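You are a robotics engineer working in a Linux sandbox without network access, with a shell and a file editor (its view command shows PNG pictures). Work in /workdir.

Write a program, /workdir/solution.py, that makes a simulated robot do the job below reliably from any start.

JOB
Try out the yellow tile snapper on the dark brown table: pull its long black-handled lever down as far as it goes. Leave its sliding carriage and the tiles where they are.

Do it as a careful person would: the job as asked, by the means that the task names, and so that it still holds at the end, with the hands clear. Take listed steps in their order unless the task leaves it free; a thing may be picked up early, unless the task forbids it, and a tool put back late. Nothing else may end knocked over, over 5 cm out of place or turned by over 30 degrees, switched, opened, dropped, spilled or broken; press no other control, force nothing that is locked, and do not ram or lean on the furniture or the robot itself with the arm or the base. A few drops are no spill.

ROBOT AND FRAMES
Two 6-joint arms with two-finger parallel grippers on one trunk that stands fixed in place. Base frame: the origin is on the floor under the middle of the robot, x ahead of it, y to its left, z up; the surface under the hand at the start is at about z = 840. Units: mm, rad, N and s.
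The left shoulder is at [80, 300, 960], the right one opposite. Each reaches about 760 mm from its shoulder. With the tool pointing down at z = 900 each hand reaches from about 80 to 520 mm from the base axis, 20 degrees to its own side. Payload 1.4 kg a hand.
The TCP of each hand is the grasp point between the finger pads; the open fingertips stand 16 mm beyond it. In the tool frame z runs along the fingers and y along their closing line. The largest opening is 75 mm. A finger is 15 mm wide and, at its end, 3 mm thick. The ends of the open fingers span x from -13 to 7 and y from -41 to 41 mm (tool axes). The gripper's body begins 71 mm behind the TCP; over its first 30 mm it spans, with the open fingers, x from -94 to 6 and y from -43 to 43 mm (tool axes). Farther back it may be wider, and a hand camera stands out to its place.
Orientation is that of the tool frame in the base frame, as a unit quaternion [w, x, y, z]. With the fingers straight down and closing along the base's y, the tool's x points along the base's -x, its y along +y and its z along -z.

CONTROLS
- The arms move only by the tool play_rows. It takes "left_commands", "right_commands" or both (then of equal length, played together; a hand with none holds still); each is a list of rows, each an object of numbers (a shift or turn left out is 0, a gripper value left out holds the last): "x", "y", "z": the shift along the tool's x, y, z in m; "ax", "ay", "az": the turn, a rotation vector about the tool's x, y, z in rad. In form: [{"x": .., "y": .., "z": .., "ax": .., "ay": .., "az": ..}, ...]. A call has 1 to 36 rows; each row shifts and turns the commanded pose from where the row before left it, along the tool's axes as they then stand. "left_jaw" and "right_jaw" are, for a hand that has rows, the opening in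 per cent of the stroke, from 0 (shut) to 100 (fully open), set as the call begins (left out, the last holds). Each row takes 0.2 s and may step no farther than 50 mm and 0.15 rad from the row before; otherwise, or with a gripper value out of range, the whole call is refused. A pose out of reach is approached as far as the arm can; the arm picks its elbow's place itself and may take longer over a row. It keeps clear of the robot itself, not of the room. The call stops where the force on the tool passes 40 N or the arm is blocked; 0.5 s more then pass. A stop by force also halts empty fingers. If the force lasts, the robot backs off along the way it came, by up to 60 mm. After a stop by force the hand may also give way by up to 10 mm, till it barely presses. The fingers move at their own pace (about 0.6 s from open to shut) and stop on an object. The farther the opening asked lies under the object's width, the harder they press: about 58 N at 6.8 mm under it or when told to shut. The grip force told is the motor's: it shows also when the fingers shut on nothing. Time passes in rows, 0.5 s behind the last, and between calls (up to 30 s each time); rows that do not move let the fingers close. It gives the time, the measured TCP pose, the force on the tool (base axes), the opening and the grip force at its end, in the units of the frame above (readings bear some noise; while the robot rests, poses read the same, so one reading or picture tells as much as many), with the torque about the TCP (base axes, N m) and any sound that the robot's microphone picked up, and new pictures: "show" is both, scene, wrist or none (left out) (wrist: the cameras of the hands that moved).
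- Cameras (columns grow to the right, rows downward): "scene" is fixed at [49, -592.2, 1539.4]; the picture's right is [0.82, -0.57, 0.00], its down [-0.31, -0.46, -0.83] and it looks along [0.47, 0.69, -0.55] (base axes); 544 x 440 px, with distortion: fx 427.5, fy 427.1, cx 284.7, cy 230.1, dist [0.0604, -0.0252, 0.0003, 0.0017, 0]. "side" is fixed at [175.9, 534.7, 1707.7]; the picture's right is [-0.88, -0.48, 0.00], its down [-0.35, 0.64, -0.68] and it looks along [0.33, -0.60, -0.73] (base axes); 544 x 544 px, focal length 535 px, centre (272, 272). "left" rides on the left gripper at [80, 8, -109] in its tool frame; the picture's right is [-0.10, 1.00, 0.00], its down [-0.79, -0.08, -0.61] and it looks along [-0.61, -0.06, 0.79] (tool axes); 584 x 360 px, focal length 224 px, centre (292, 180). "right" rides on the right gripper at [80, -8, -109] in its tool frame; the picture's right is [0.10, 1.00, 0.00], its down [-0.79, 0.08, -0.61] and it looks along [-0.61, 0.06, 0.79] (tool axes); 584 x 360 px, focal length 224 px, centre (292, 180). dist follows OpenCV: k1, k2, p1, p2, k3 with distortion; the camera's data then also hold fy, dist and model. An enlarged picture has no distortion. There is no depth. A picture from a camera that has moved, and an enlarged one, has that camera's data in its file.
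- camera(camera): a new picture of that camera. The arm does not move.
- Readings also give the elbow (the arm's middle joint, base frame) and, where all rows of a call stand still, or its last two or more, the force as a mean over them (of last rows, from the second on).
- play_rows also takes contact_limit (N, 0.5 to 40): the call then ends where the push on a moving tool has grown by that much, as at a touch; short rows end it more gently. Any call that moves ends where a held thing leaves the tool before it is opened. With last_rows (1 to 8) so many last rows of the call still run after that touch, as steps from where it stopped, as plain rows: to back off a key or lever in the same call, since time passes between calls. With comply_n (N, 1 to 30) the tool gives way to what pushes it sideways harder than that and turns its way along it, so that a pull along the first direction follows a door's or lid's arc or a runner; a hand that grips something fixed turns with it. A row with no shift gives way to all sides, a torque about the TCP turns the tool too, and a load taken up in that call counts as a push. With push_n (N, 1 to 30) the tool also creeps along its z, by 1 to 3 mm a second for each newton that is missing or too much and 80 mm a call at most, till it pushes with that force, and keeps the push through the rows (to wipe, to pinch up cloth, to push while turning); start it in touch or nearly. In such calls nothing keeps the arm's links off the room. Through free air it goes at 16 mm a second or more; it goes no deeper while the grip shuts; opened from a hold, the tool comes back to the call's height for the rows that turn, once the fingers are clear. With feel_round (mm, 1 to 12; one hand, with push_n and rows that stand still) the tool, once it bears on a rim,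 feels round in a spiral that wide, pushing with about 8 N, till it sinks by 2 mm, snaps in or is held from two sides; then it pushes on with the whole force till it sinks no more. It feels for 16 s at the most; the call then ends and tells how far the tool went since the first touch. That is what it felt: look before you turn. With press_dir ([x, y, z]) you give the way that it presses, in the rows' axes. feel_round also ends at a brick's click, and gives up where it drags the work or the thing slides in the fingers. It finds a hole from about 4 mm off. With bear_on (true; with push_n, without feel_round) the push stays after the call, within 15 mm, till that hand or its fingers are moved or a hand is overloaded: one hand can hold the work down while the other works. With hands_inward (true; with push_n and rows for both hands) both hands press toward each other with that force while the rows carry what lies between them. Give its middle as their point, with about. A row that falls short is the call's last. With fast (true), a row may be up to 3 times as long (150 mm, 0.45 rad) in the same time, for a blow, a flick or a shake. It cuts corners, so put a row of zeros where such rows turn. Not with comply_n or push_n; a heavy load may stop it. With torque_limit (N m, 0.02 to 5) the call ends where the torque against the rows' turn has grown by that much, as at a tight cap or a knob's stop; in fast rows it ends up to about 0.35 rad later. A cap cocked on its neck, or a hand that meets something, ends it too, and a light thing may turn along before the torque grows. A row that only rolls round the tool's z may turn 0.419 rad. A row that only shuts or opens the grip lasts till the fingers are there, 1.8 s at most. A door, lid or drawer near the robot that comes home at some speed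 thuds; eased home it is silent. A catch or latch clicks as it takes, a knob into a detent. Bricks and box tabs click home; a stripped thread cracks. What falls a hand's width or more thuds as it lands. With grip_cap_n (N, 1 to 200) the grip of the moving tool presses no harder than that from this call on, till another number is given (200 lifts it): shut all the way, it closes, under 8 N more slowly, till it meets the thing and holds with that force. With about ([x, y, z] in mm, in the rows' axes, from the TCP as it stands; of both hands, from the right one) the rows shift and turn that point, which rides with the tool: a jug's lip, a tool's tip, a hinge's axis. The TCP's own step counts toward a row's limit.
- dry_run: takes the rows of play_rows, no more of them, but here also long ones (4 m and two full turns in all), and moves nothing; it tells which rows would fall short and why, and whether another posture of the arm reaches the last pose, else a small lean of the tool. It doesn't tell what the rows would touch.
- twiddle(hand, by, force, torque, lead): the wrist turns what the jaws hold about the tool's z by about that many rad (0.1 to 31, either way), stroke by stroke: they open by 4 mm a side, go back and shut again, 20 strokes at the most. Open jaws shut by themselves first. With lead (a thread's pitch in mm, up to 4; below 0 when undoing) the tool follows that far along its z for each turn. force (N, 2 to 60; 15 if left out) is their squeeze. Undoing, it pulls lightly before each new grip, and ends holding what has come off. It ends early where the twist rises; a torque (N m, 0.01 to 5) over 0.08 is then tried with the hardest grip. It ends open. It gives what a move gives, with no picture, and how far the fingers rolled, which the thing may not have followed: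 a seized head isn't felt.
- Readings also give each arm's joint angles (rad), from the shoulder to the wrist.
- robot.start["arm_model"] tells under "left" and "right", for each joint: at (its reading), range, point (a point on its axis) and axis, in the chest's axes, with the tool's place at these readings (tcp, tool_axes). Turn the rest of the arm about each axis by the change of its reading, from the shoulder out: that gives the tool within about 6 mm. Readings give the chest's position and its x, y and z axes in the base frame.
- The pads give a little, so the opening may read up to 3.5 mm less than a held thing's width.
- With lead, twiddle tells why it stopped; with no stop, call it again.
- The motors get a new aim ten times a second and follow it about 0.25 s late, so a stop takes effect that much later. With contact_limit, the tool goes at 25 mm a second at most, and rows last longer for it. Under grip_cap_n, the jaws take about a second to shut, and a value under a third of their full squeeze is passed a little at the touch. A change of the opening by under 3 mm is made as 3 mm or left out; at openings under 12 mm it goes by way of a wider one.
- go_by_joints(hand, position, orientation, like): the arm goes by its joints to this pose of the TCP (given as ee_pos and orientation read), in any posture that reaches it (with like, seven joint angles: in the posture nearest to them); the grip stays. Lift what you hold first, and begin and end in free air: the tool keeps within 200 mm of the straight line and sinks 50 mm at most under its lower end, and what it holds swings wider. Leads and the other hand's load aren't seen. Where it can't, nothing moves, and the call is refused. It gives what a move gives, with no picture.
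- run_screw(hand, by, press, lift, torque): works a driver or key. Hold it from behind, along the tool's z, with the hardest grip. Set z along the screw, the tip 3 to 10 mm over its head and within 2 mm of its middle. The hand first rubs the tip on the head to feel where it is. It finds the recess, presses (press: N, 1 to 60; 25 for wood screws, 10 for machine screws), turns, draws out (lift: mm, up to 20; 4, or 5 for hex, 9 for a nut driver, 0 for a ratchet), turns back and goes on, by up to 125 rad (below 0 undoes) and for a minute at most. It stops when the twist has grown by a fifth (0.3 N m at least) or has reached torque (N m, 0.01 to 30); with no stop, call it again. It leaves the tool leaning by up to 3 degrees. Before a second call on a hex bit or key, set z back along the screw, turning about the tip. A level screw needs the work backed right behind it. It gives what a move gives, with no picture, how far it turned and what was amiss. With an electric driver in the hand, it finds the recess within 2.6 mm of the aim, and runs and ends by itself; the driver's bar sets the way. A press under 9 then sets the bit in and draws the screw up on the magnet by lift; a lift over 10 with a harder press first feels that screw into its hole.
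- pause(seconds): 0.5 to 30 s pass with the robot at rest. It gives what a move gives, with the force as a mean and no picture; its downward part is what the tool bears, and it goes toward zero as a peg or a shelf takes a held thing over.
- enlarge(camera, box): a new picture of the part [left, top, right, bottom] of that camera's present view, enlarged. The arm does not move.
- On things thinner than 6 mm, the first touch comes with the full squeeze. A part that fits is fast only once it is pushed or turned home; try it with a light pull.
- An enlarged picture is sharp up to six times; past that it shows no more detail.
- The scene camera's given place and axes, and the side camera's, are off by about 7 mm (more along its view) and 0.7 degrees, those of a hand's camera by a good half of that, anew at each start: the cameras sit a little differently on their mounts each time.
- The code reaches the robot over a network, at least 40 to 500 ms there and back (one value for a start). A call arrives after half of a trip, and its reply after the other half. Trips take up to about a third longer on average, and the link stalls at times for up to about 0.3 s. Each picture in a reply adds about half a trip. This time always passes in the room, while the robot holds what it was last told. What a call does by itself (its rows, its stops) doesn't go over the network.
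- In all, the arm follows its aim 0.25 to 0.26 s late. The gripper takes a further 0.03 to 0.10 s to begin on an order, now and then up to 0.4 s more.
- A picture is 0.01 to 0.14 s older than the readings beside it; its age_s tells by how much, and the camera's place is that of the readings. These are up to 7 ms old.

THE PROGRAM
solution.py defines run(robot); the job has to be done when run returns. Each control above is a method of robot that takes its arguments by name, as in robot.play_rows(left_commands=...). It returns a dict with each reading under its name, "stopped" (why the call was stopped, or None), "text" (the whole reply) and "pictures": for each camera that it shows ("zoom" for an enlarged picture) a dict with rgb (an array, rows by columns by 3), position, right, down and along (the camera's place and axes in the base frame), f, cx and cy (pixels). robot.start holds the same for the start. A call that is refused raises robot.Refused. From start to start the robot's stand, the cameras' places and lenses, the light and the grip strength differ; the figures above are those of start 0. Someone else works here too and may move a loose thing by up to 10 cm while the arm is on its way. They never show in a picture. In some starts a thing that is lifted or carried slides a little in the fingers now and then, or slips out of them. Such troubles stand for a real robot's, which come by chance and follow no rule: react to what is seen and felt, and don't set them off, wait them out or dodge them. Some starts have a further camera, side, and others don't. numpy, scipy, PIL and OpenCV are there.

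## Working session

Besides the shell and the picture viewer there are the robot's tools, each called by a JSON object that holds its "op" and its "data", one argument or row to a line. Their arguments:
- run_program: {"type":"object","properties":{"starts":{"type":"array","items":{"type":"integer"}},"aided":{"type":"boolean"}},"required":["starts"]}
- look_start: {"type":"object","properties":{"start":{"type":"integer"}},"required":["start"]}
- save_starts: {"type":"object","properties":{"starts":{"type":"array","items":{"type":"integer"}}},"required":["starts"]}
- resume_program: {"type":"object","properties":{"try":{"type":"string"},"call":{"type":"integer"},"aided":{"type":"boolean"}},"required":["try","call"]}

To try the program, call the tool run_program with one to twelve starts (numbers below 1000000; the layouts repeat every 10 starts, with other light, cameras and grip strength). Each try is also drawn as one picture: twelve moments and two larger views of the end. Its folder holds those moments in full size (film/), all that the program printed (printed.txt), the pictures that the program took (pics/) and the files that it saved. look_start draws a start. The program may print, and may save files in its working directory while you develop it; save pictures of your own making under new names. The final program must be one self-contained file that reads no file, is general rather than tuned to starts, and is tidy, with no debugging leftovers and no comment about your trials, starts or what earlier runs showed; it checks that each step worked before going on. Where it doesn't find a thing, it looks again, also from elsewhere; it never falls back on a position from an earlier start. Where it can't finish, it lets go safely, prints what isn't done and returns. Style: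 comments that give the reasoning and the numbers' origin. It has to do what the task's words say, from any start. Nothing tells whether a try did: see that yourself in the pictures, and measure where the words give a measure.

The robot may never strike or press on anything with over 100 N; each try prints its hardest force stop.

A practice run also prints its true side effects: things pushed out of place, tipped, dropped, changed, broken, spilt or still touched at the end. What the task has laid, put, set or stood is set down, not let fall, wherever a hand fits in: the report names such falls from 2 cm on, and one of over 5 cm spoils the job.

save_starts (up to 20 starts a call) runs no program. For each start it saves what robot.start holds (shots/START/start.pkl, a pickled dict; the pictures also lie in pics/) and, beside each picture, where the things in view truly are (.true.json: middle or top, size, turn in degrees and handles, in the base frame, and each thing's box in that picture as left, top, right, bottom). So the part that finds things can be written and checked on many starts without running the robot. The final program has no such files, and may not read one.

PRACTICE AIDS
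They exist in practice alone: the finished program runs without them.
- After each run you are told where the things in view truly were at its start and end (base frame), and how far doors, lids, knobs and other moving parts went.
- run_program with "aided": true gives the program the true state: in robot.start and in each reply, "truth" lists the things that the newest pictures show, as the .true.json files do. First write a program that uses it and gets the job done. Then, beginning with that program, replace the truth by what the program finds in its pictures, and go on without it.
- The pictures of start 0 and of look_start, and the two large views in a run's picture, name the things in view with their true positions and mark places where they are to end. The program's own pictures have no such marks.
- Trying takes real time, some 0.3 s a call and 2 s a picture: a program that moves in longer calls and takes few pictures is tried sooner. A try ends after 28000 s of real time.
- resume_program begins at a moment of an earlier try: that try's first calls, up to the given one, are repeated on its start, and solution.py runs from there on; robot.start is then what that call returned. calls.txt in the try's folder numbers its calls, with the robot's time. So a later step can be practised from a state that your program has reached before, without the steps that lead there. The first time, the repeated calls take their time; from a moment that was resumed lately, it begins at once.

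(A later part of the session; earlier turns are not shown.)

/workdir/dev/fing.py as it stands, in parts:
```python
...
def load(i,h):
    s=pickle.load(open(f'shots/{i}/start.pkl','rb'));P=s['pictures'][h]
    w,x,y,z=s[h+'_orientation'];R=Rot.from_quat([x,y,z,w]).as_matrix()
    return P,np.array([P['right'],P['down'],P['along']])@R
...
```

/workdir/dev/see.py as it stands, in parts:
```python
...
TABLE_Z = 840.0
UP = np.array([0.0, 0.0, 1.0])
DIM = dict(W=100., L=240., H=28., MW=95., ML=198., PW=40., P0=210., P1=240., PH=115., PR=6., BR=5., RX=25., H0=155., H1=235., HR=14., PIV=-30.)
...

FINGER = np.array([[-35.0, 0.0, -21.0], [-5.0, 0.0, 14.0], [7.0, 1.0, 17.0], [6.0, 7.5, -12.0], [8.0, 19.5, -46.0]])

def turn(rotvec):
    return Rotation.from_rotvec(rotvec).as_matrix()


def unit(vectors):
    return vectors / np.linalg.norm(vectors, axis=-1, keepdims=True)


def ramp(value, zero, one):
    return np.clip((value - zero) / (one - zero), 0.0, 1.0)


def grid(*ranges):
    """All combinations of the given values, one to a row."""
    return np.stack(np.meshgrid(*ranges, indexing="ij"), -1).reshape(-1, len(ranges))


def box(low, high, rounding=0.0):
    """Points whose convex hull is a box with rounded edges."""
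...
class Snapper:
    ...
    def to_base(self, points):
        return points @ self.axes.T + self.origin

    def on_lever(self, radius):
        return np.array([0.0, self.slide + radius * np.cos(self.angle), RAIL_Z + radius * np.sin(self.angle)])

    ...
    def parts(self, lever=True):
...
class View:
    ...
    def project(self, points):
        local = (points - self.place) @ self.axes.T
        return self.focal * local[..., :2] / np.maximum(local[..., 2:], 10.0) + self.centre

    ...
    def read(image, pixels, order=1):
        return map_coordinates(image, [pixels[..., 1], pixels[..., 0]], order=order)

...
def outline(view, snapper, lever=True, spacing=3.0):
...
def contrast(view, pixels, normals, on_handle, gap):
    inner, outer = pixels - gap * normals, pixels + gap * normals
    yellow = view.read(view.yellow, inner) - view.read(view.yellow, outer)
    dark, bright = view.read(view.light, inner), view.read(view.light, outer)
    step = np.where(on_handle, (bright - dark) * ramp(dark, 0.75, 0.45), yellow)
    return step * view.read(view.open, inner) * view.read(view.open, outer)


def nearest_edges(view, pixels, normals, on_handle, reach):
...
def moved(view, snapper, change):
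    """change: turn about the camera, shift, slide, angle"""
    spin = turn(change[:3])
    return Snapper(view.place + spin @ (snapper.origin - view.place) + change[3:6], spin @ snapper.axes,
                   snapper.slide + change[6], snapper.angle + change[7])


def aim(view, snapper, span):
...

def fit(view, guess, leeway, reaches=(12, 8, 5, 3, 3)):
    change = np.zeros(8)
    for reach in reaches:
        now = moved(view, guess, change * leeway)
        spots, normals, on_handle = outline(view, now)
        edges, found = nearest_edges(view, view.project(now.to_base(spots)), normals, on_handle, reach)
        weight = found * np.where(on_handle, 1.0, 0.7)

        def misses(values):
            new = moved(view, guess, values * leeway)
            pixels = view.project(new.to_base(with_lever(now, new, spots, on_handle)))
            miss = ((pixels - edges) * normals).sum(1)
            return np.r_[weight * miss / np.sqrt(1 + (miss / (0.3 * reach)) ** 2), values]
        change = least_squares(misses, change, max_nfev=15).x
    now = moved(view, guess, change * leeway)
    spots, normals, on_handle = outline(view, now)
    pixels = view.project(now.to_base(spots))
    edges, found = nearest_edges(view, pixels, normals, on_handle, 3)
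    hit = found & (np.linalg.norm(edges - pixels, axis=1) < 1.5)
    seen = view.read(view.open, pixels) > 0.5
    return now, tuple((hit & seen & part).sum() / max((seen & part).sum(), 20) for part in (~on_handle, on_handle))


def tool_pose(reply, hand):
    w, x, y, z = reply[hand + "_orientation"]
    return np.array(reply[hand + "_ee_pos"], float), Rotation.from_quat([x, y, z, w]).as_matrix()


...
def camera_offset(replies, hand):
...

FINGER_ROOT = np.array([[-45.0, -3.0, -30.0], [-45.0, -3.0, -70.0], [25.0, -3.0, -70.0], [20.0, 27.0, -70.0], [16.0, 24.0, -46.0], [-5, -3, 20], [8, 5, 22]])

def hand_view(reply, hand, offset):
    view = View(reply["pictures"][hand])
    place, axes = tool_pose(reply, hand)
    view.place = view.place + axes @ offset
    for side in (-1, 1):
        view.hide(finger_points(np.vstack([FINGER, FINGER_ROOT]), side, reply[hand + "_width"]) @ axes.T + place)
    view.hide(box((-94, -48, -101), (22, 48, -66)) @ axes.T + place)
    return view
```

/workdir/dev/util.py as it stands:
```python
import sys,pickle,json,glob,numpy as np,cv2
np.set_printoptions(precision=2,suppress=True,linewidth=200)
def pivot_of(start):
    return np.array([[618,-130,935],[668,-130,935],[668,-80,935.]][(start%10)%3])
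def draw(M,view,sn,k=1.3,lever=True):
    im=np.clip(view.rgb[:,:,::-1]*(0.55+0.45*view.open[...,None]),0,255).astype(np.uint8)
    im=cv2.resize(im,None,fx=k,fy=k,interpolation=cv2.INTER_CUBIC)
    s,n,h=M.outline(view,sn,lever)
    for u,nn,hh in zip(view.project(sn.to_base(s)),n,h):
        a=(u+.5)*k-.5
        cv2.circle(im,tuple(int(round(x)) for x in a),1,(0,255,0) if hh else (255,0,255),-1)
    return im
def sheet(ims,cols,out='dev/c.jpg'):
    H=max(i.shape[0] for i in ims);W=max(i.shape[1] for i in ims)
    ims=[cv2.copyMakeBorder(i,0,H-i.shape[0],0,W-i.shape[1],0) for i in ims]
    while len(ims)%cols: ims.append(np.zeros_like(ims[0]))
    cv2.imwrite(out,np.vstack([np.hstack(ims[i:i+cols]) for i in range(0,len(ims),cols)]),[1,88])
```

View /workdir/dev/c.jpg

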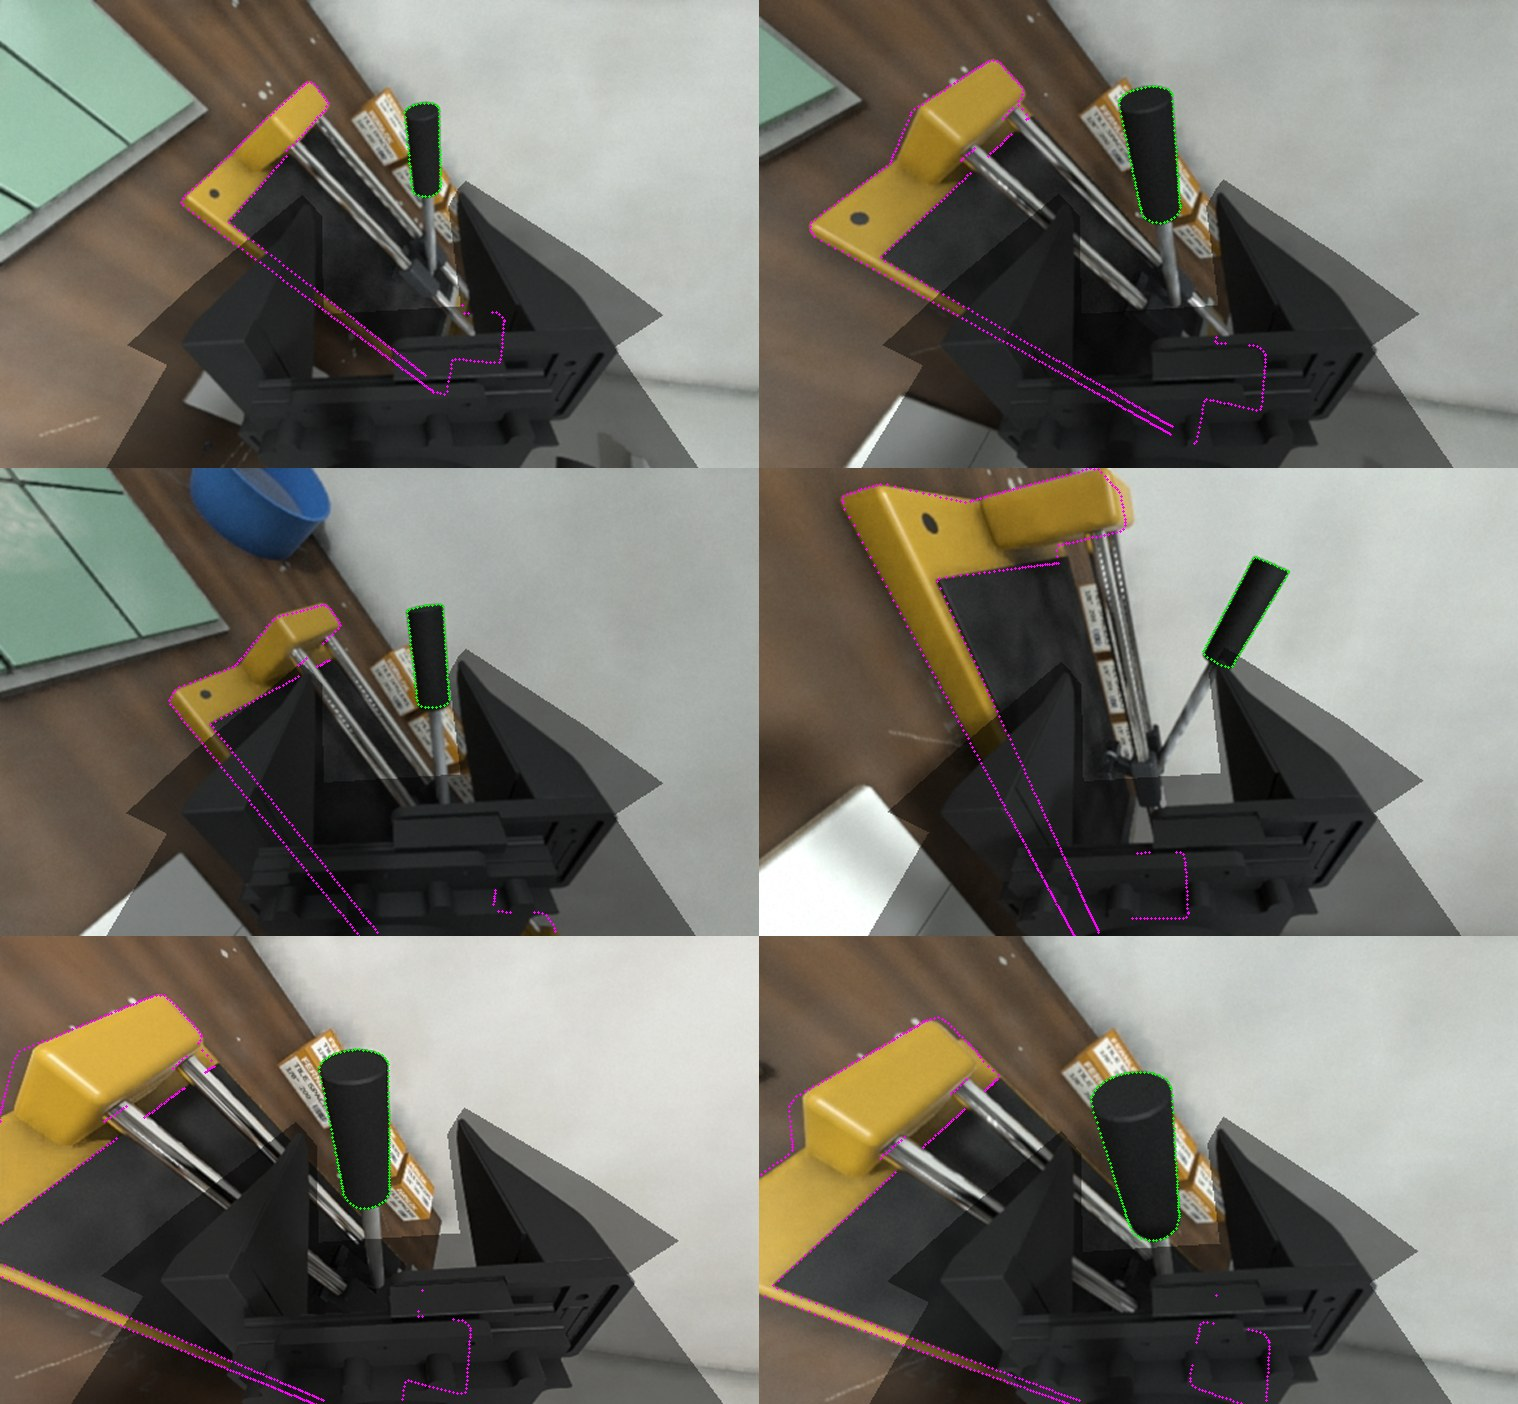

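```bash
cd /workdir; python3 - <<'E'
s=open('dev/see.py').read()
s=s.replace("FINGER_ROOT = np.array([[-45.0, -3.0, -30.0], [-45.0, -3.0, -70.0], [25.0, -3.0, -70.0], [20.0, 27.0, -70.0], [16.0, 24.0, -46.0], [-5, -3, 20], [8, 5, 22]])",
"FINGER_ROOT = np.array([[-45.0, 0.0, -70.0], [16.0, 0.0, -70.0], [10.0, 21.0, -62.0]])")
s=s.replace("[[-35.0, 0.0, -21.0], [-5.0, 0.0, 14.0], [7.0, 1.0, 17.0], [6.0, 7.5, -12.0], [8.0, 19.5, -46.0]]","[[-33.9, 0.5, -19.7], [-4.9, -0.6, 13.7], [7.6, 0.7, 17.0], [6.3, 7.4, -12.5], [7.6, 19.9, -45.8]]")
s=s.replace("box((-94, -48, -101), (22, 48, -66))","box((-94, -43, -101), (18, 43, -68))")
s=s.replace("""(18, 43, -68)) @ axes.T + place)
""","""(18, 43, -68)) @ axes.T + place)
    view.open = cv2.erode(view.open, np.ones((5, 5)))
""")
open('dev/see.py','w').write(s)
E
cat > dev/dims.py <<'E'
from util import *
import see as M
from scipy.optimize import least_squares
LEE=np.r_[[.05]*3,[10]*3,1e-3,1e-5]
items=[]
for run,st,ids in (('002_start2',2,(2,3,5,7,8,9,11,12,14,15,16,17,18)),('003_start1',1,(3,4,8,13,17,18)),('003_start2',2,(3,4,8,12,17))):
    L=pickle.load(open(f'runs/{run}/log.pkl','rb'))
    off=M.camera_offset([L[0],L[ids[0]]],'left')
    for i in ids:
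        z='zoom' in L[i]['pictures']
        v=M.View(L[i]['pictures']['zoom']) if z else M.hand_view(L[i],'left',off)
        T={t['name']:t for t in L[i]['truth']}
        now=T['snapper lever']['now'] if 'snapper lever' in T else 0
        sl=T['snapper carriage']['now'] if 'snapper carriage' in T else 0
        g=M.Snapper(pivot_of(st)+[0,30,-95],np.eye(3),-30-sl,np.radians(30-now))
        s,q=M.fit(v,M.aim(v,g,0.03 if z else 0.2),LEE*([.2]*3+[1]*5 if z else 1));items.append([v,s,sl,z,g])
names=list(M.DIM)
def hulld(v,s,pts,e):
    p=v.project(s.to_base(pts));h=p[cv2.convexHull(p.astype(np.float32),returnPoints=False)[:,0]]
    st=np.roll(h,-1,0)-h;n=M.unit(st)[:,::-1]*(1,-1)
    return ((e[:,None]-h)*n).sum(2).max(1)
for it,reach in enumerate((10,6,4,3,3)):
    data=[]
    for v,s,sl,z,g in items:
        sp,n,h=M.outline(v,s,spacing=5);px=v.project(s.to_base(sp));e,f=M.nearest_edges(v,px,n,h,reach*(1.5 if z else 1))
        P=[p for k,p in s.parts() if k!='other'];pid=np.abs([hulld(v,s,p,px) for p in P]).argmin(0)
        data.append((e[f],pid[f]))
    d0=np.array([M.DIM[k] for k in names])
    def one(j,x):
        v,s,sl,z,g=items[j];s=M.moved(v,s,np.r_[x[:3]/200,x[3:],0,0]);s.slide=M.DIM['PIV']-sl
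        P=[p for k,p in s.parts() if k!='other'];e,pid=data[j]
        r=np.concatenate([hulld(v,s,p,e[pid==k]) for k,p in enumerate(P) if (pid==k).any()])*(0.5 if z else 1)
        pri=(s.to_base(s.on_lever(0))-g.to_base(g.on_lever(0)))/15
        return np.r_[r/np.sqrt(1+(r/(.3*reach))**2),pri,M.Rotation.from_matrix(s.axes).as_rotvec()/(.015 if z else .07)],s
    def allr(x):
        M.DIM.update(zip(names,x[:len(names)]));X=x[len(names):].reshape(-1,6)
        return np.concatenate([one(j,X[j])[0] for j in range(len(items))]+[(x[:len(names)]-d0)/3])
    sizes=[len(one(j,np.zeros(6))[0]) for j in range(len(items))]
    S=np.zeros((sum(sizes)+len(names),len(names)+6*len(items)),bool);S[:,:len(names)]=1;o=0
    for j,n in enumerate(sizes): S[o:o+n,len(names)+6*j:len(names)+6*j+6]=1;o+=n
    r=least_squares(allr,np.r_[d0,np.zeros(6*len(items))],jac_sparsity=S,max_nfev=12,x_scale='jac');allr(r.x)
    for j in range(len(items)): items[j][1]=one(j,r.x[len(names)+6*j:][:6])[1]
    print({k:round(float(x),1) for k,x in M.DIM.items()},np.median(np.abs(r.fun)).round(2),flush=True)
sheet([draw(M,items[j][0],items[j][1],1.0) for j in (2,4,7,9,11,13,16,17,22)],3)
E
time python3 dev/dims.py
```

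```text
{'W': 100.0, 'L': 240.5, 'H': 27.2, 'MW': 94.9, 'ML': 200.2, 'PW': 34.9, 'P0': 211.1, 'P1': 240.6, 'PH': 114.9, 'PR': 4.8, 'BR': 4.3, 'RX': 25.0, 'H0': 152.7, 'H1': 232.3, 'HR': 13.7, 'PIV': -30.8} 0.15
{'W': 100.0, 'L': 240.4, 'H': 26.9, 'MW': 94.8, 'ML': 200.1, 'PW': 34.8, 'P0': 210.7, 'P1': 240.4, 'PH': 114.8, 'PR': 5.1, 'BR': 4.0, 'RX': 25.0, 'H0': 152.2, 'H1': 231.5, 'HR': 13.6, 'PIV': -30.5} 0.13
{'W': 100.0, 'L': 240.3, 'H': 26.9, 'MW': 94.8, 'ML': 200.0, 'PW': 34.8, 'P0': 210.6, 'P1': 240.4, 'PH': 114.8, 'PR': 5.2, 'BR': 3.9, 'RX': 25.0, 'H0': 152.1, 'H1': 231.4, 'HR': 13.6, 'PIV': -30.5} 0.13
{'W': 100.0, 'L': 240.3, 'H': 26.9, 'MW': 94.8, 'ML': 200.0, 'PW': 34.8, 'P0': 210.6, 'P1': 240.4, 'PH': 114.8, 'PR': 5.2, 'BR': 3.9, 'RX': 25.0, 'H0': 152.1, 'H1': 231.4, 'HR': 13.6, 'PIV': -30.5} 0.12
{'W': 100.0, 'L': 240.3, 'H': 26.9, 'MW': 94.8, 'ML': 200.0, 'PW': 34.8, 'P0': 210.6, 'P1': 240.4, 'PH': 114.8, 'PR': 5.2, 'BR': 3.9, 'RX': 25.0, 'H0': 152.1, 'H1': 231.5, 'HR': 13.6, 'PIV': -30.5} 0.12
real	0m47.336s
user	0m46.615s
sys	0m0.525s
```

View /workdir/dev/c.jpg

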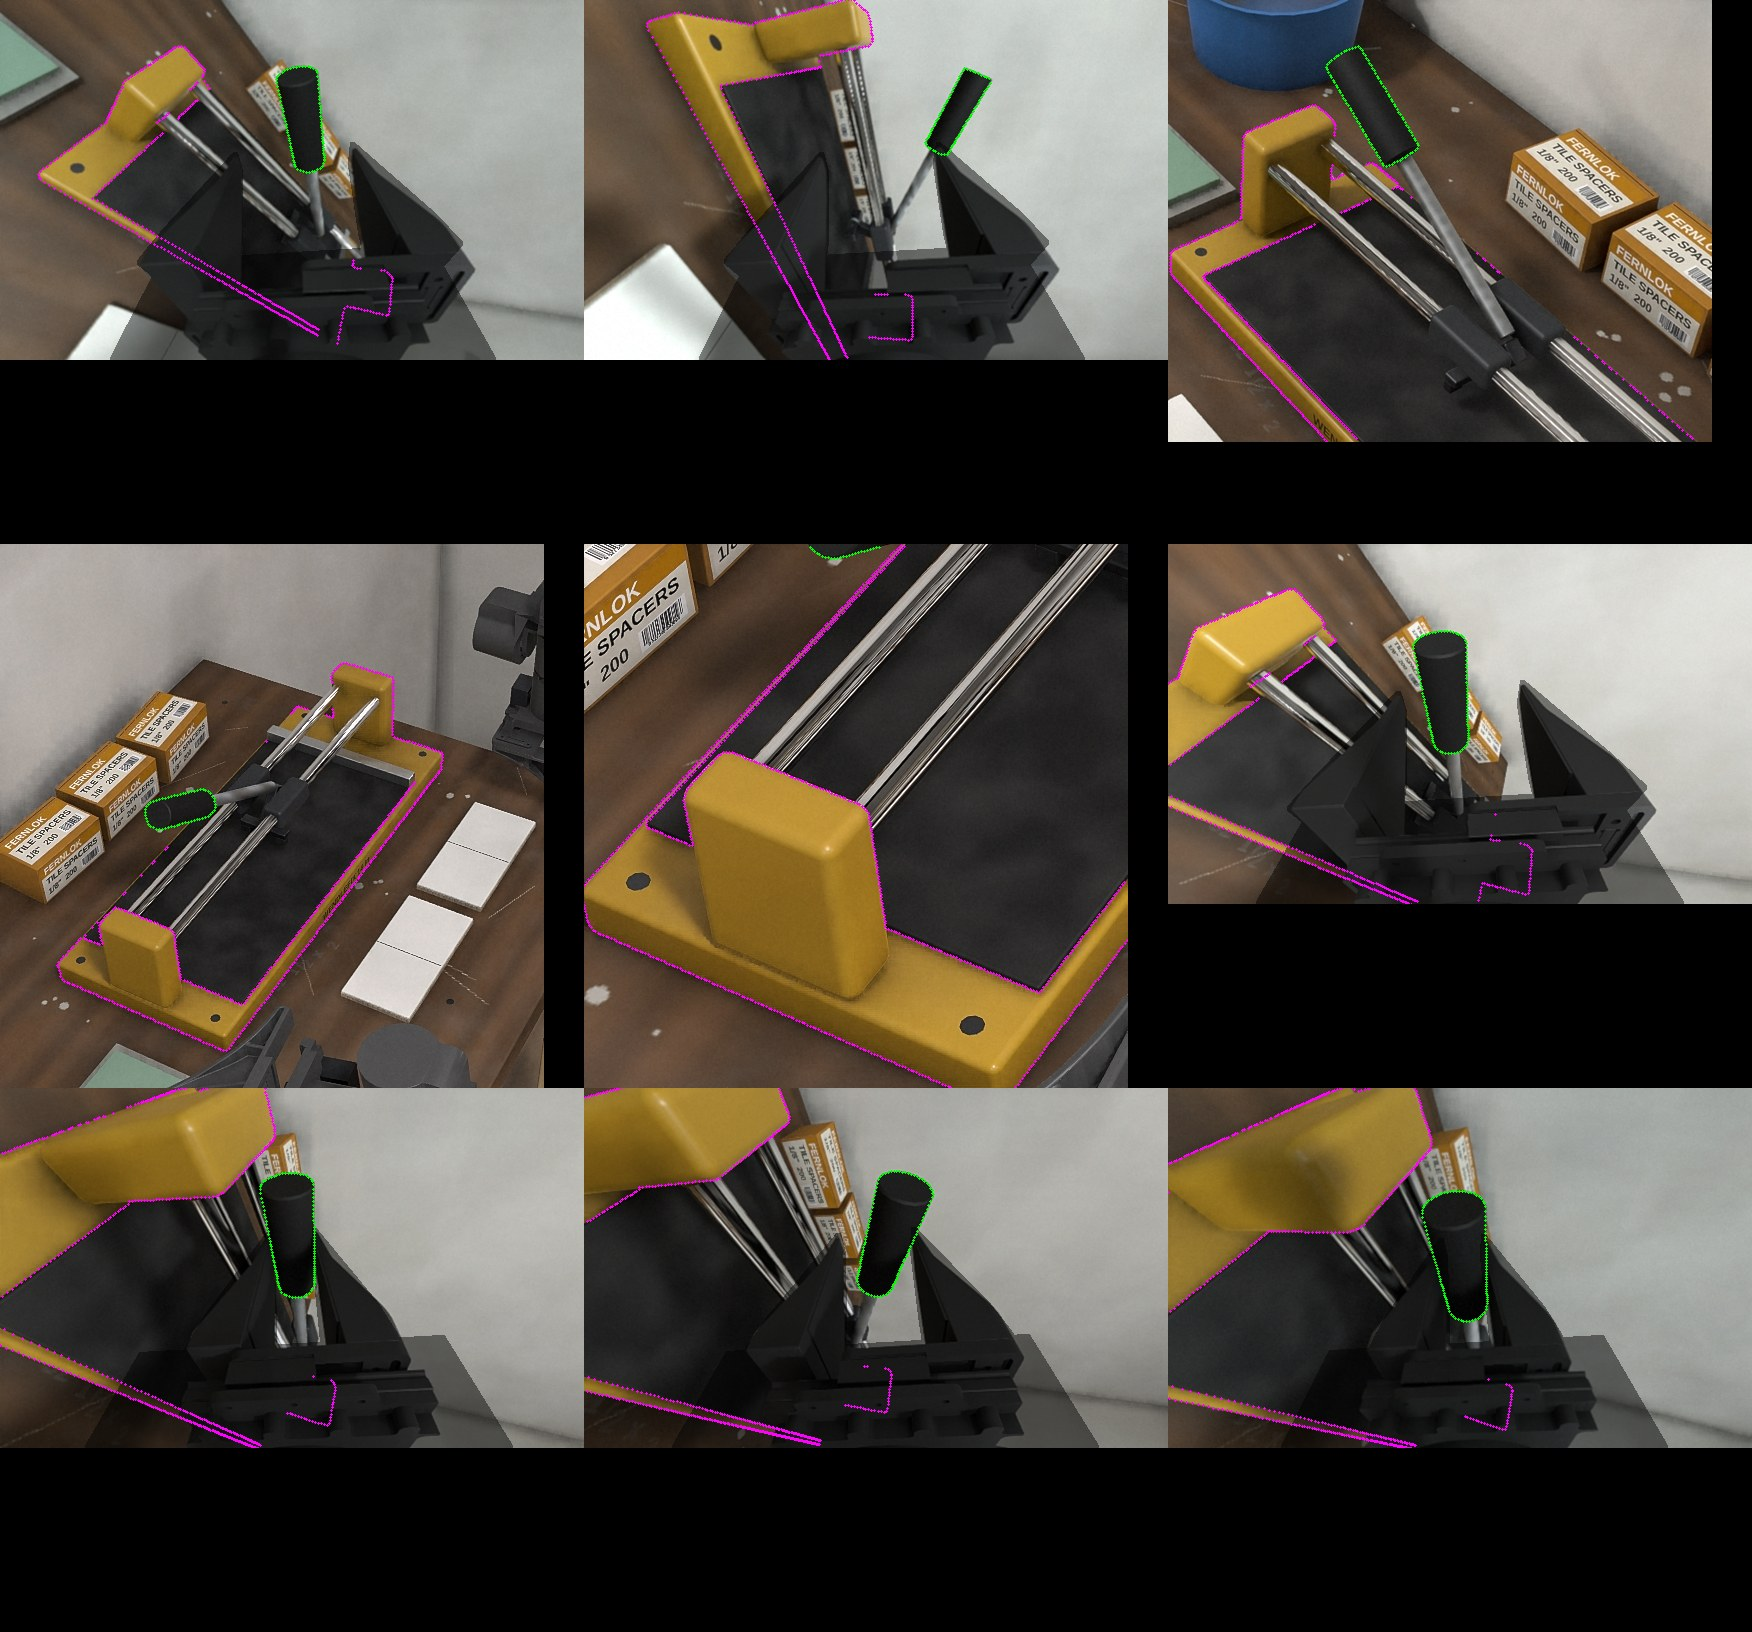

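```bash
cd /workdir; python3 - <<'E'
s=open('dev/see.py').read()
import re
s=re.sub(r"DIM = dict\(.*\)","DIM = dict(W=100., L=240.3, H=27., MW=95., ML=200., PW=35., P0=210.5, P1=240.4, PH=115., PR=5., BR=4., RX=25., H0=152., H1=231.5, HR=13.6, PIV=-30.5)",s)
s+='''

def body_guesses(view, count=3):
    xs, ys = np.arange(100.0, 1101.0, 8.0), np.arange(-800.0, 801.0, 8.0)

    def from_above(image, height):
        return view.read(image, view.project(grid(xs, ys, [TABLE_Z + height]))).reshape(len(xs), len(ys))
    low, high = from_above(view.is_yellow, 27), from_above(view.is_yellow, 100)
    dark = from_above(ramp(view.light, 0.45, 0.3) * view.open, 29)
    near = np.arange(-304.0, 305.0, 8.0)
    yaws = np.radians(np.arange(-90, 90, 4))
    scores = []
    for yaw in yaws:
        across, along = np.abs(grid(near, near) @ turn(yaw * UP)[:2, :2]).T.reshape(2, len(near), len(near))
        base = (across < 100) & (along < 240)
        ends, mat = base & (along > 200), (across < 90) & (along < 195)
        posts = base & (across < 35) & (along > 210)
        around = (across < 135) & (along < 275) & ~base
        terms = ((low, ends, 1), (high, posts, 0.7), (dark, mat, 0.7), (low, mat, -1), (low, around, -1))
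        scores.append(sum(weight * cv2.filter2D(image, -1, area / area.sum(), borderType=cv2.BORDER_CONSTANT)
                          for image, area, weight in terms))
    scores = np.array(scores)
    for _ in range(count):
        k, i, j = np.unravel_index(scores.argmax(), scores.shape)
        yield Snapper(np.array([xs[i], ys[j], TABLE_Z]), turn(yaws[k] * UP))
        scores[max(k - 2, 0):k + 3, max(i - 4, 0):i + 5, max(j - 4, 0):j + 5] = -np.inf


def place_lever(view, body, slides):
    def score(snapper):
        spots, normals, on_handle = outline(view, snapper)
        spots, normals = spots[on_handle], normals[on_handle]
        if len(spots) < 10:
            return -np.inf
        pixels = view.project(snapper.to_base(spots))
        rim = np.clip(contrast(view, pixels, normals, True, 2.0), -0.15, 0.15).mean() / 0.15
        core = view.project(snapper.to_base(np.array([snapper.on_lever(r) for r in np.linspace(157, 227, 15)])))
        rod = view.project(snapper.to_base(np.array([snapper.on_lever(r) for r in np.linspace(60, 145, 15)])))
        black = (ramp(view.read(view.light, core), 0.45, 0.3) * view.read(view.open, core)).mean()
        return rim + black + 0.5 * ramp(view.read(view.light, rod), 0.3, 0.45).mean()
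    options = [replace(body, axes=body.axes @ turn(yaw * UP), slide=slide) for yaw in (0, np.pi) for slide in slides]
    return max(options, key=score)
'''
s=s.replace("def fit(view, guess, leeway, reaches=(12, 8, 5, 3, 3)):","def fit(view, guess, leeway, reaches=(12, 8, 5, 3, 3), lever=True):")
a=s.index("def fit(");b=s.index("def tool_pose")
s=s[:a]+s[a:b].replace("outline(view, now)","outline(view, now, lever)")+s[b:]
open('dev/see.py','w').write(s)
E
cat > dev/t2.py <<'E'
from util import *
import see as M,time
LEE=np.r_[[.05]*3,[10]*3,10,.1]
for run,st in (('003_start1',1),('003_start2',2)):
    L=pickle.load(open(f'runs/{run}/log.pkl','rb'));off=M.camera_offset([L[0],L[3]],'left')
    for i in range(3,15):
        v=M.hand_view(L[i],'left',off);T={t['name']:t for t in L[i]['truth']};now=T['snapper lever']['now']
        g=M.Snapper(pivot_of(st)+[0,30,-95],np.eye(3),-30,np.radians(30-now+1.5))
        s,q=M.fit(v,M.aim(v,g,0.2),LEE)
        p,R=M.tool_pose(L[i],'left');w=L[i]['left_width']
        h=R.T@(s.to_base(s.on_lever(192))-p)
        rail=(s.to_base(np.array([[-25,y,95.] for y in np.arange(100,200,.5)]))-p)@R
        rail=rail[np.abs(rail[:,0]+3).argmin()]
        print(run,i,'true',now,'seen',(30-np.degrees(s.angle)).round(2),'slide',round(s.slide,1),np.array(q),'handle in tool',h,'rail axis: below pad',round(-rail[1]-w/2,1),'behind tip',round(16-rail[2],1))
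E
python3 dev/t2.py
```

```text
003_start1 3 true -0.0 seen -0.26 slide -29.9 [0.9  0.98] handle in tool [-1.41 -9.42 18.09] rail axis: below pad 81.4 behind tip -11.2
003_start1 4 true -0.0 seen -0.27 slide -30.1 [0.93 0.93] handle in tool [-0.99 -0.22 17.51] rail axis: below pad 97.0 behind tip -14.3
003_start1 5 true 2.4 seen 2.19 slide -30.2 [0.89 0.93] handle in tool [-0.54 -0.27 17.66] rail axis: below pad 87.7 behind tip -10.3
003_start1 6 true 6.1 seen 5.87 slide -30.3 [0.94 0.96] handle in tool [-0.83 -0.47 17.45] rail axis: below pad 74.5 behind tip -5.0
003_start1 7 true 9.5 seen 9.25 slide -30.5 [0.88 0.98] handle in tool [-0.95 -0.22 17.74] rail axis: below pad 62.5 behind tip -1.1
003_start1 8 true 13.5 seen 13.35 slide -30.5 [0.98 1.  ] handle in tool [-0.71  0.04 17.11] rail axis: below pad 48.3 behind tip 4.3
003_start1 9 true 16.1 seen 14.78 slide -44.4 [0.98 0.19] handle in tool [-14.49   6.42  16.88] rail axis: below pad 39.9 behind tip 7.2
003_start1 10 true 18.1 seen 17.96 slide -30.6 [0.99 0.96] handle in tool [-0.83  0.11 17.08] rail axis: below pad 32.9 behind tip 9.6
003_start1 11 true 20.0 seen 19.93 slide -30.8 [0.99 0.97] handle in tool [-0.67 -0.21 17.18] rail axis: below pad 26.9 behind tip 11.7
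003_start1 12 true 21.6 seen 21.42 slide -30.7 [0.97 0.85] handle in tool [-0.6  -0.33 17.11] rail axis: below pad 22.1 behind tip 13.6
003_start1 13 true 22.0 seen 20.94 slide -39.0 [0.59 0.44] handle in tool [-12.61  -1.85   9.21] rail axis: below pad 25.7 behind tip 24.0
003_start1 14 true 22.0 seen 21.23 slide -40.0 [0.6  0.37] handle in tool [-12.84  -2.01  11.18] rail axis: below pad 24.4 behind tip 23.1
003_start2 3 true -0.0 seen -0.14 slide -29.8 [0.91 0.88] handle in tool [ 2.82  1.23 -8.9 ] rail axis: below pad 72.1 behind tip 8.1
003_start2 4 true -0.0 seen -0.07 slide -30.7 [0.92 1.  ] handle in tool [ 3.7  -0.72 -8.89] rail axis: below pad 96.6 behind tip 9.4
003_start2 5 true 1.9 seen 1.78 slide -30.9 [0.93 0.98] handle in tool [ 3.86 -0.42 -8.31] rail axis: below pad 88.8 behind tip 12.9
003_start2 6 true 5.5 seen 5.31 slide -31.0 [0.95 1.  ] handle in tool [ 4.15 -0.47 -8.03] rail axis: below pad 75.6 behind tip 17.7
003_start2 7 true 9.8 seen 9.59 slide -31.2 [1.   0.96] handle in tool [ 3.78 -0.71 -8.24] rail axis: below pad 61.1 behind tip 23.2
003_start2 8 true 13.4 seen 13.27 slide -31.0 [1.   0.97] handle in tool [ 4.1  -0.49 -8.18] rail axis: below pad 48.5 behind tip 27.7
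003_start2 9 true 15.8 seen 15.65 slide -31.1 [1.   0.95] handle in tool [ 3.91 -0.56 -8.59] rail axis: below pad 40.8 behind tip 30.8
003_start2 10 true 17.6 seen 17.49 slide -30.9 [0.97 0.93] handle in tool [ 4.29 -0.65 -8.39] rail axis: below pad 34.8 behind tip 32.7
003_start2 11 true 18.9 seen 18.8 slide -31.2 [0.88 0.91] handle in tool [ 3.6  -0.45 -8.51] rail axis: below pad 30.7 behind tip 34.6
003_start2 12 true 20.8 seen 20.69 slide -31.5 [0.97 0.84] handle in tool [ 3.68 -0.45 -8.63] rail axis: below pad 24.7 behind tip 36.9
003_start2 13 true 20.8 seen 20.79 slide -31.5 [0.98 0.84] handle in tool [ 3.65 -0.24 -8.83] rail axis: below pad 24.3 behind tip 37.4
003_start2 14 true 20.8 seen 20.71 slide -31.7 [0.99 0.84] handle in tool [ 3.38 -0.05 -8.96] rail axis: below pad 24.2 behind tip 38.0
```

{"op": "save_starts", "data": {
  "starts": [20,21,22,23,24,25,26,27,28,29,30,31,32,33,34,35,36,37,38,39]
}}

```text
shots/20: start.pkl, pics/000_scene.true.json, pics/000_right.true.json, pics/000_left.true.json, pics/000_side.true.json
shots/21: start.pkl, pics/000_scene.true.json, pics/000_right.true.json, pics/000_left.true.json, pics/000_side.true.json
shots/22: start.pkl, pics/000_scene.true.json, pics/000_right.true.json, pics/000_left.true.json, pics/000_side.true.json
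shots/23: start.pkl, pics/000_scene.true.json, pics/000_right.true.json, pics/000_left.true.json, pics/000_side.true.json
shots/24: start.pkl, pics/000_scene.true.json, pics/000_right.true.json, pics/000_left.true.json, pics/000_side.true.json
shots/25: start.pkl, pics/000_scene.true.json, pics/000_right.true.json, pics/000_left.true.json, pics/000_side.true.json
shots/26: start.pkl, pics/000_scene.true.json, pics/000_right.true.json, pics/000_left.true.json, pics/000_side.true.json
shots/27: start.pkl, pics/000_scene.true.json, pics/000_right.true.json, pics/000_left.true.json, pics/000_side.true.json
shots/28: start.pkl, pics/000_scene.true.json, pics/000_right.true.json, pics/000_left.true.json, pics/000_side.true.json
shots/29: start.pkl, pics/000_scene.true.json, pics/000_right.true.json, pics/000_left.true.json, pics/000_side.true.json
shots/30: start.pkl, pics/000_scene.true.json, pics/000_right.true.json, pics/000_left.true.json, pics/000_side.true.json
shots/31: start.pkl, pics/000_scene.true.json, pics/000_right.true.json, pics/000_left.true.json, pics/000_side.true.json
shots/32: start.pkl, pics/000_scene.true.json, pics/000_right.true.json, pics/000_left.true.json, pics/000_side.true.json
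shots/33: start.pkl, pics/000_scene.true.json, pics/000_right.true.json, pics/000_left.true.json, pics/000_side.true.json
shots/34: start.pkl, pics/000_scene.true.json, pics/000_right.true.json, pics/000_left.true.json, pics/000_side.true.json
shots/35: start.pkl, pics/000_scene.true.json, pics/000_right.true.json, pics/000_left.true.json, pics/000_side.true.json
shots/36: start.pkl, pics/000_scene.true.json, pics/000_right.true.json, pics/000_left.true.json, pics/000_side.true.json
shots/37: start.pkl, pics/000_scene.true.json, pics/000_right.true.json, pics/000_left.true.json, pics/000_side.true.json
shots/38: start.pkl, pics/000_scene.true.json, pics/000_right.true.json, pics/000_left.true.json, pics/000_side.true.json
shots/39: start.pkl, pics/000_scene.true.json, pics/000_right.true.json, pics/000_left.true.json, pics/000_side.true.json
```

{"op": "save_starts", "data": {
  "starts": [40,41,42,43,44,45,46,47,48,49,50,51,52,53,54,55,56,57,58,59]
}}

```text
shots/40: start.pkl, pics/000_scene.true.json, pics/000_right.true.json, pics/000_left.true.json, pics/000_side.true.json
shots/41: start.pkl, pics/000_scene.true.json, pics/000_right.true.json, pics/000_left.true.json, pics/000_side.true.json
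shots/42: start.pkl, pics/000_scene.true.json, pics/000_right.true.json, pics/000_left.true.json, pics/000_side.true.json
shots/43: start.pkl, pics/000_scene.true.json, pics/000_right.true.json, pics/000_left.true.json, pics/000_side.true.json
shots/44: start.pkl, pics/000_scene.true.json, pics/000_right.true.json, pics/000_left.true.json, pics/000_side.true.json
shots/45: start.pkl, pics/000_scene.true.json, pics/000_right.true.json, pics/000_left.true.json, pics/000_side.true.json
shots/46: start.pkl, pics/000_scene.true.json, pics/000_right.true.json, pics/000_left.true.json, pics/000_side.true.json
shots/47: start.pkl, pics/000_scene.true.json, pics/000_right.true.json, pics/000_left.true.json, pics/000_side.true.json
shots/48: start.pkl, pics/000_scene.true.json, pics/000_right.true.json, pics/000_left.true.json, pics/000_side.true.json
shots/49: start.pkl, pics/000_scene.true.json, pics/000_right.true.json, pics/000_left.true.json, pics/000_side.true.json
shots/50: start.pkl, pics/000_scene.true.json, pics/000_right.true.json, pics/000_left.true.json, pics/000_side.true.json
shots/51: start.pkl, pics/000_scene.true.json, pics/000_right.true.json, pics/000_left.true.json, pics/000_side.true.json
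shots/52: start.pkl, pics/000_scene.true.json, pics/000_right.true.json, pics/000_left.true.json, pics/000_side.true.json
shots/53: start.pkl, pics/000_scene.true.json, pics/000_right.true.json, pics/000_left.true.json, pics/000_side.true.json
shots/54: start.pkl, pics/000_scene.true.json, pics/000_right.true.json, pics/000_left.true.json, pics/000_side.true.json
shots/55: start.pkl, pics/000_scene.true.json, pics/000_right.true.json, pics/000_left.true.json, pics/000_side.true.json
shots/56: start.pkl, pics/000_scene.true.json, pics/000_right.true.json, pics/000_left.true.json, pics/000_side.true.json
shots/57: start.pkl, pics/000_scene.true.json, pics/000_right.true.json, pics/000_left.true.json, pics/000_side.true.json
shots/58: start.pkl, pics/000_scene.true.json, pics/000_right.true.json, pics/000_left.true.json, pics/000_side.true.json
shots/59: start.pkl, pics/000_scene.true.json, pics/000_right.true.json, pics/000_left.true.json, pics/000_side.true.json
```

```bash
cd /workdir; cat > dev/t3.py <<'E'
from util import *
import see as M,time
from multiprocessing import Pool
cv2.setNumThreads(1)
LEE=np.r_[[.004]*3,[15,15,1],10,1e-3]
def one(a):
    st,c=a
    S=pickle.load(open(f'shots/{st}/start.pkl','rb'))
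    if c not in S['pictures']: return None
    t=time.time();v=M.View(S['pictures'][c])
    o=[M.fit(v,g,LEE,(8,5,3),False) for g in M.body_guesses(v)]
    b,q=max(o,key=lambda x:x[1][0])
    s=M.place_lever(v,b,np.arange(-190,60,4.))
    s,q=M.fit(v,s,LEE,(4,3))
    g=M.Snapper(pivot_of(st)+[0,30,-95],np.eye(3))
    e=s.to_base(s.on_lever(195))-g.to_base(g.on_lever(195))
    return st,c,np.array(q),e,np.degrees(M.Rotation.from_matrix(s.axes).as_rotvec()),s.slide,time.time()-t,draw(M,v,s,1)
R=[r for r in Pool(2).map(one,[(i,c) for i in range(60) for c in ('scene','side')]) if r]
bad=[r for r in R if np.linalg.norm(r[3])>35 or abs(r[4][2])>4]
good=[r for r in R if not any(r is b for b in bad)]
print(len(R),'bad',len(bad),'time',np.mean([r[6] for r in R]))
for r in bad: print('BAD',*r[:6])
for r in sorted(good,key=lambda r:r[2].min())[:8]: print('low',*r[:6])
E=np.array([np.r_[r[3],r[4],r[5]] for r in good]);print(E.mean(0),E.std(0),np.abs(E).max(0));print(np.percentile([r[2] for r in good],[0,5,25,50],axis=0))
sheet([r[7] for r in (bad+sorted(good,key=lambda r:r[2].min()))[:6]],3)
E
OMP_NUM_THREADS=1 python3 dev/t3.py
```

```text
120 bad 7 time 0.9227418760458629
BAD 4 side [0.22 0.4 ] [39.45 12.52  0.18] [-0.04  0.01 -5.86] -18.617039274018467
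BAD 13 side [0.3  0.62] [  -0.06 -230.06   -0.55] [  -0.22   -0.19 -178.53] -94.4660098549866
BAD 15 scene [0.25 0.56] [4.43 3.17 0.04] [-0.08  0.04 -5.8 ] -18.246957604334337
BAD 34 scene [0.74 1.  ] [-10.93 -40.18   3.02] [-0.37  0.13 -1.52] -29.88601419114417
BAD 37 side [0.18 0.38] [  22.26 -160.66   -0.4 ] [ 0.04 -0.02 -5.92] -191.0881957932498
BAD 52 side [0.21 0.41] [31.03 17.45 -0.  ] [-0.06  0.02 -5.85] -8.935600881309451
BAD 54 scene [0.47 0.56] [35.39  7.38  2.38] [-0.17  0.01 -1.66] -31.89350317967535
low 26 side [0.32 0.55] [ 9.21 -5.77  3.3 ] [-0.29 -0.03 -1.83] -24.057669844718603
low 56 side [0.34 0.53] [21.22 14.41 -0.13] [ 0.03 -0.02 -1.77] -24.481302508765026
low 46 side [0.36 0.56] [-16.06  -3.31  -0.11] [ 0.05 -0.04  1.84] -35.14563934408839
low 43 scene [0.37 0.64] [-11.     4.94  -3.56] [0.3  0.07 1.85] -38.211146656478746
low 29 side [0.37 0.64] [5.67 8.42 3.25] [-0.29 -0.07 -1.71] -30.127036433079486
low 1 scene [0.39 0.64] [23.5  10.85 -3.59] [ 0.09  0.21 -1.78] -28.03531189522151
low 21 side [0.39 0.68] [  2.82 -13.53   4.09] [0.33 0.07 1.64] -43.39540926366631
low 43 side [0.39 0.68] [-4.19 10.37 -8.07] [-0.4   0.35  1.66] -20.141435421568204
[  0.48   0.54  -1.35   0.02   0.11   0.31 -29.22] [9.55 9.66 3.92 0.26 0.16 1.33 4.86] [28.67 30.88 13.18  0.71  0.44  1.85 49.75]
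[[0.32 0.44]
 [0.39 0.52]
 [0.53 0.68]
 [0.63 0.86]]
```

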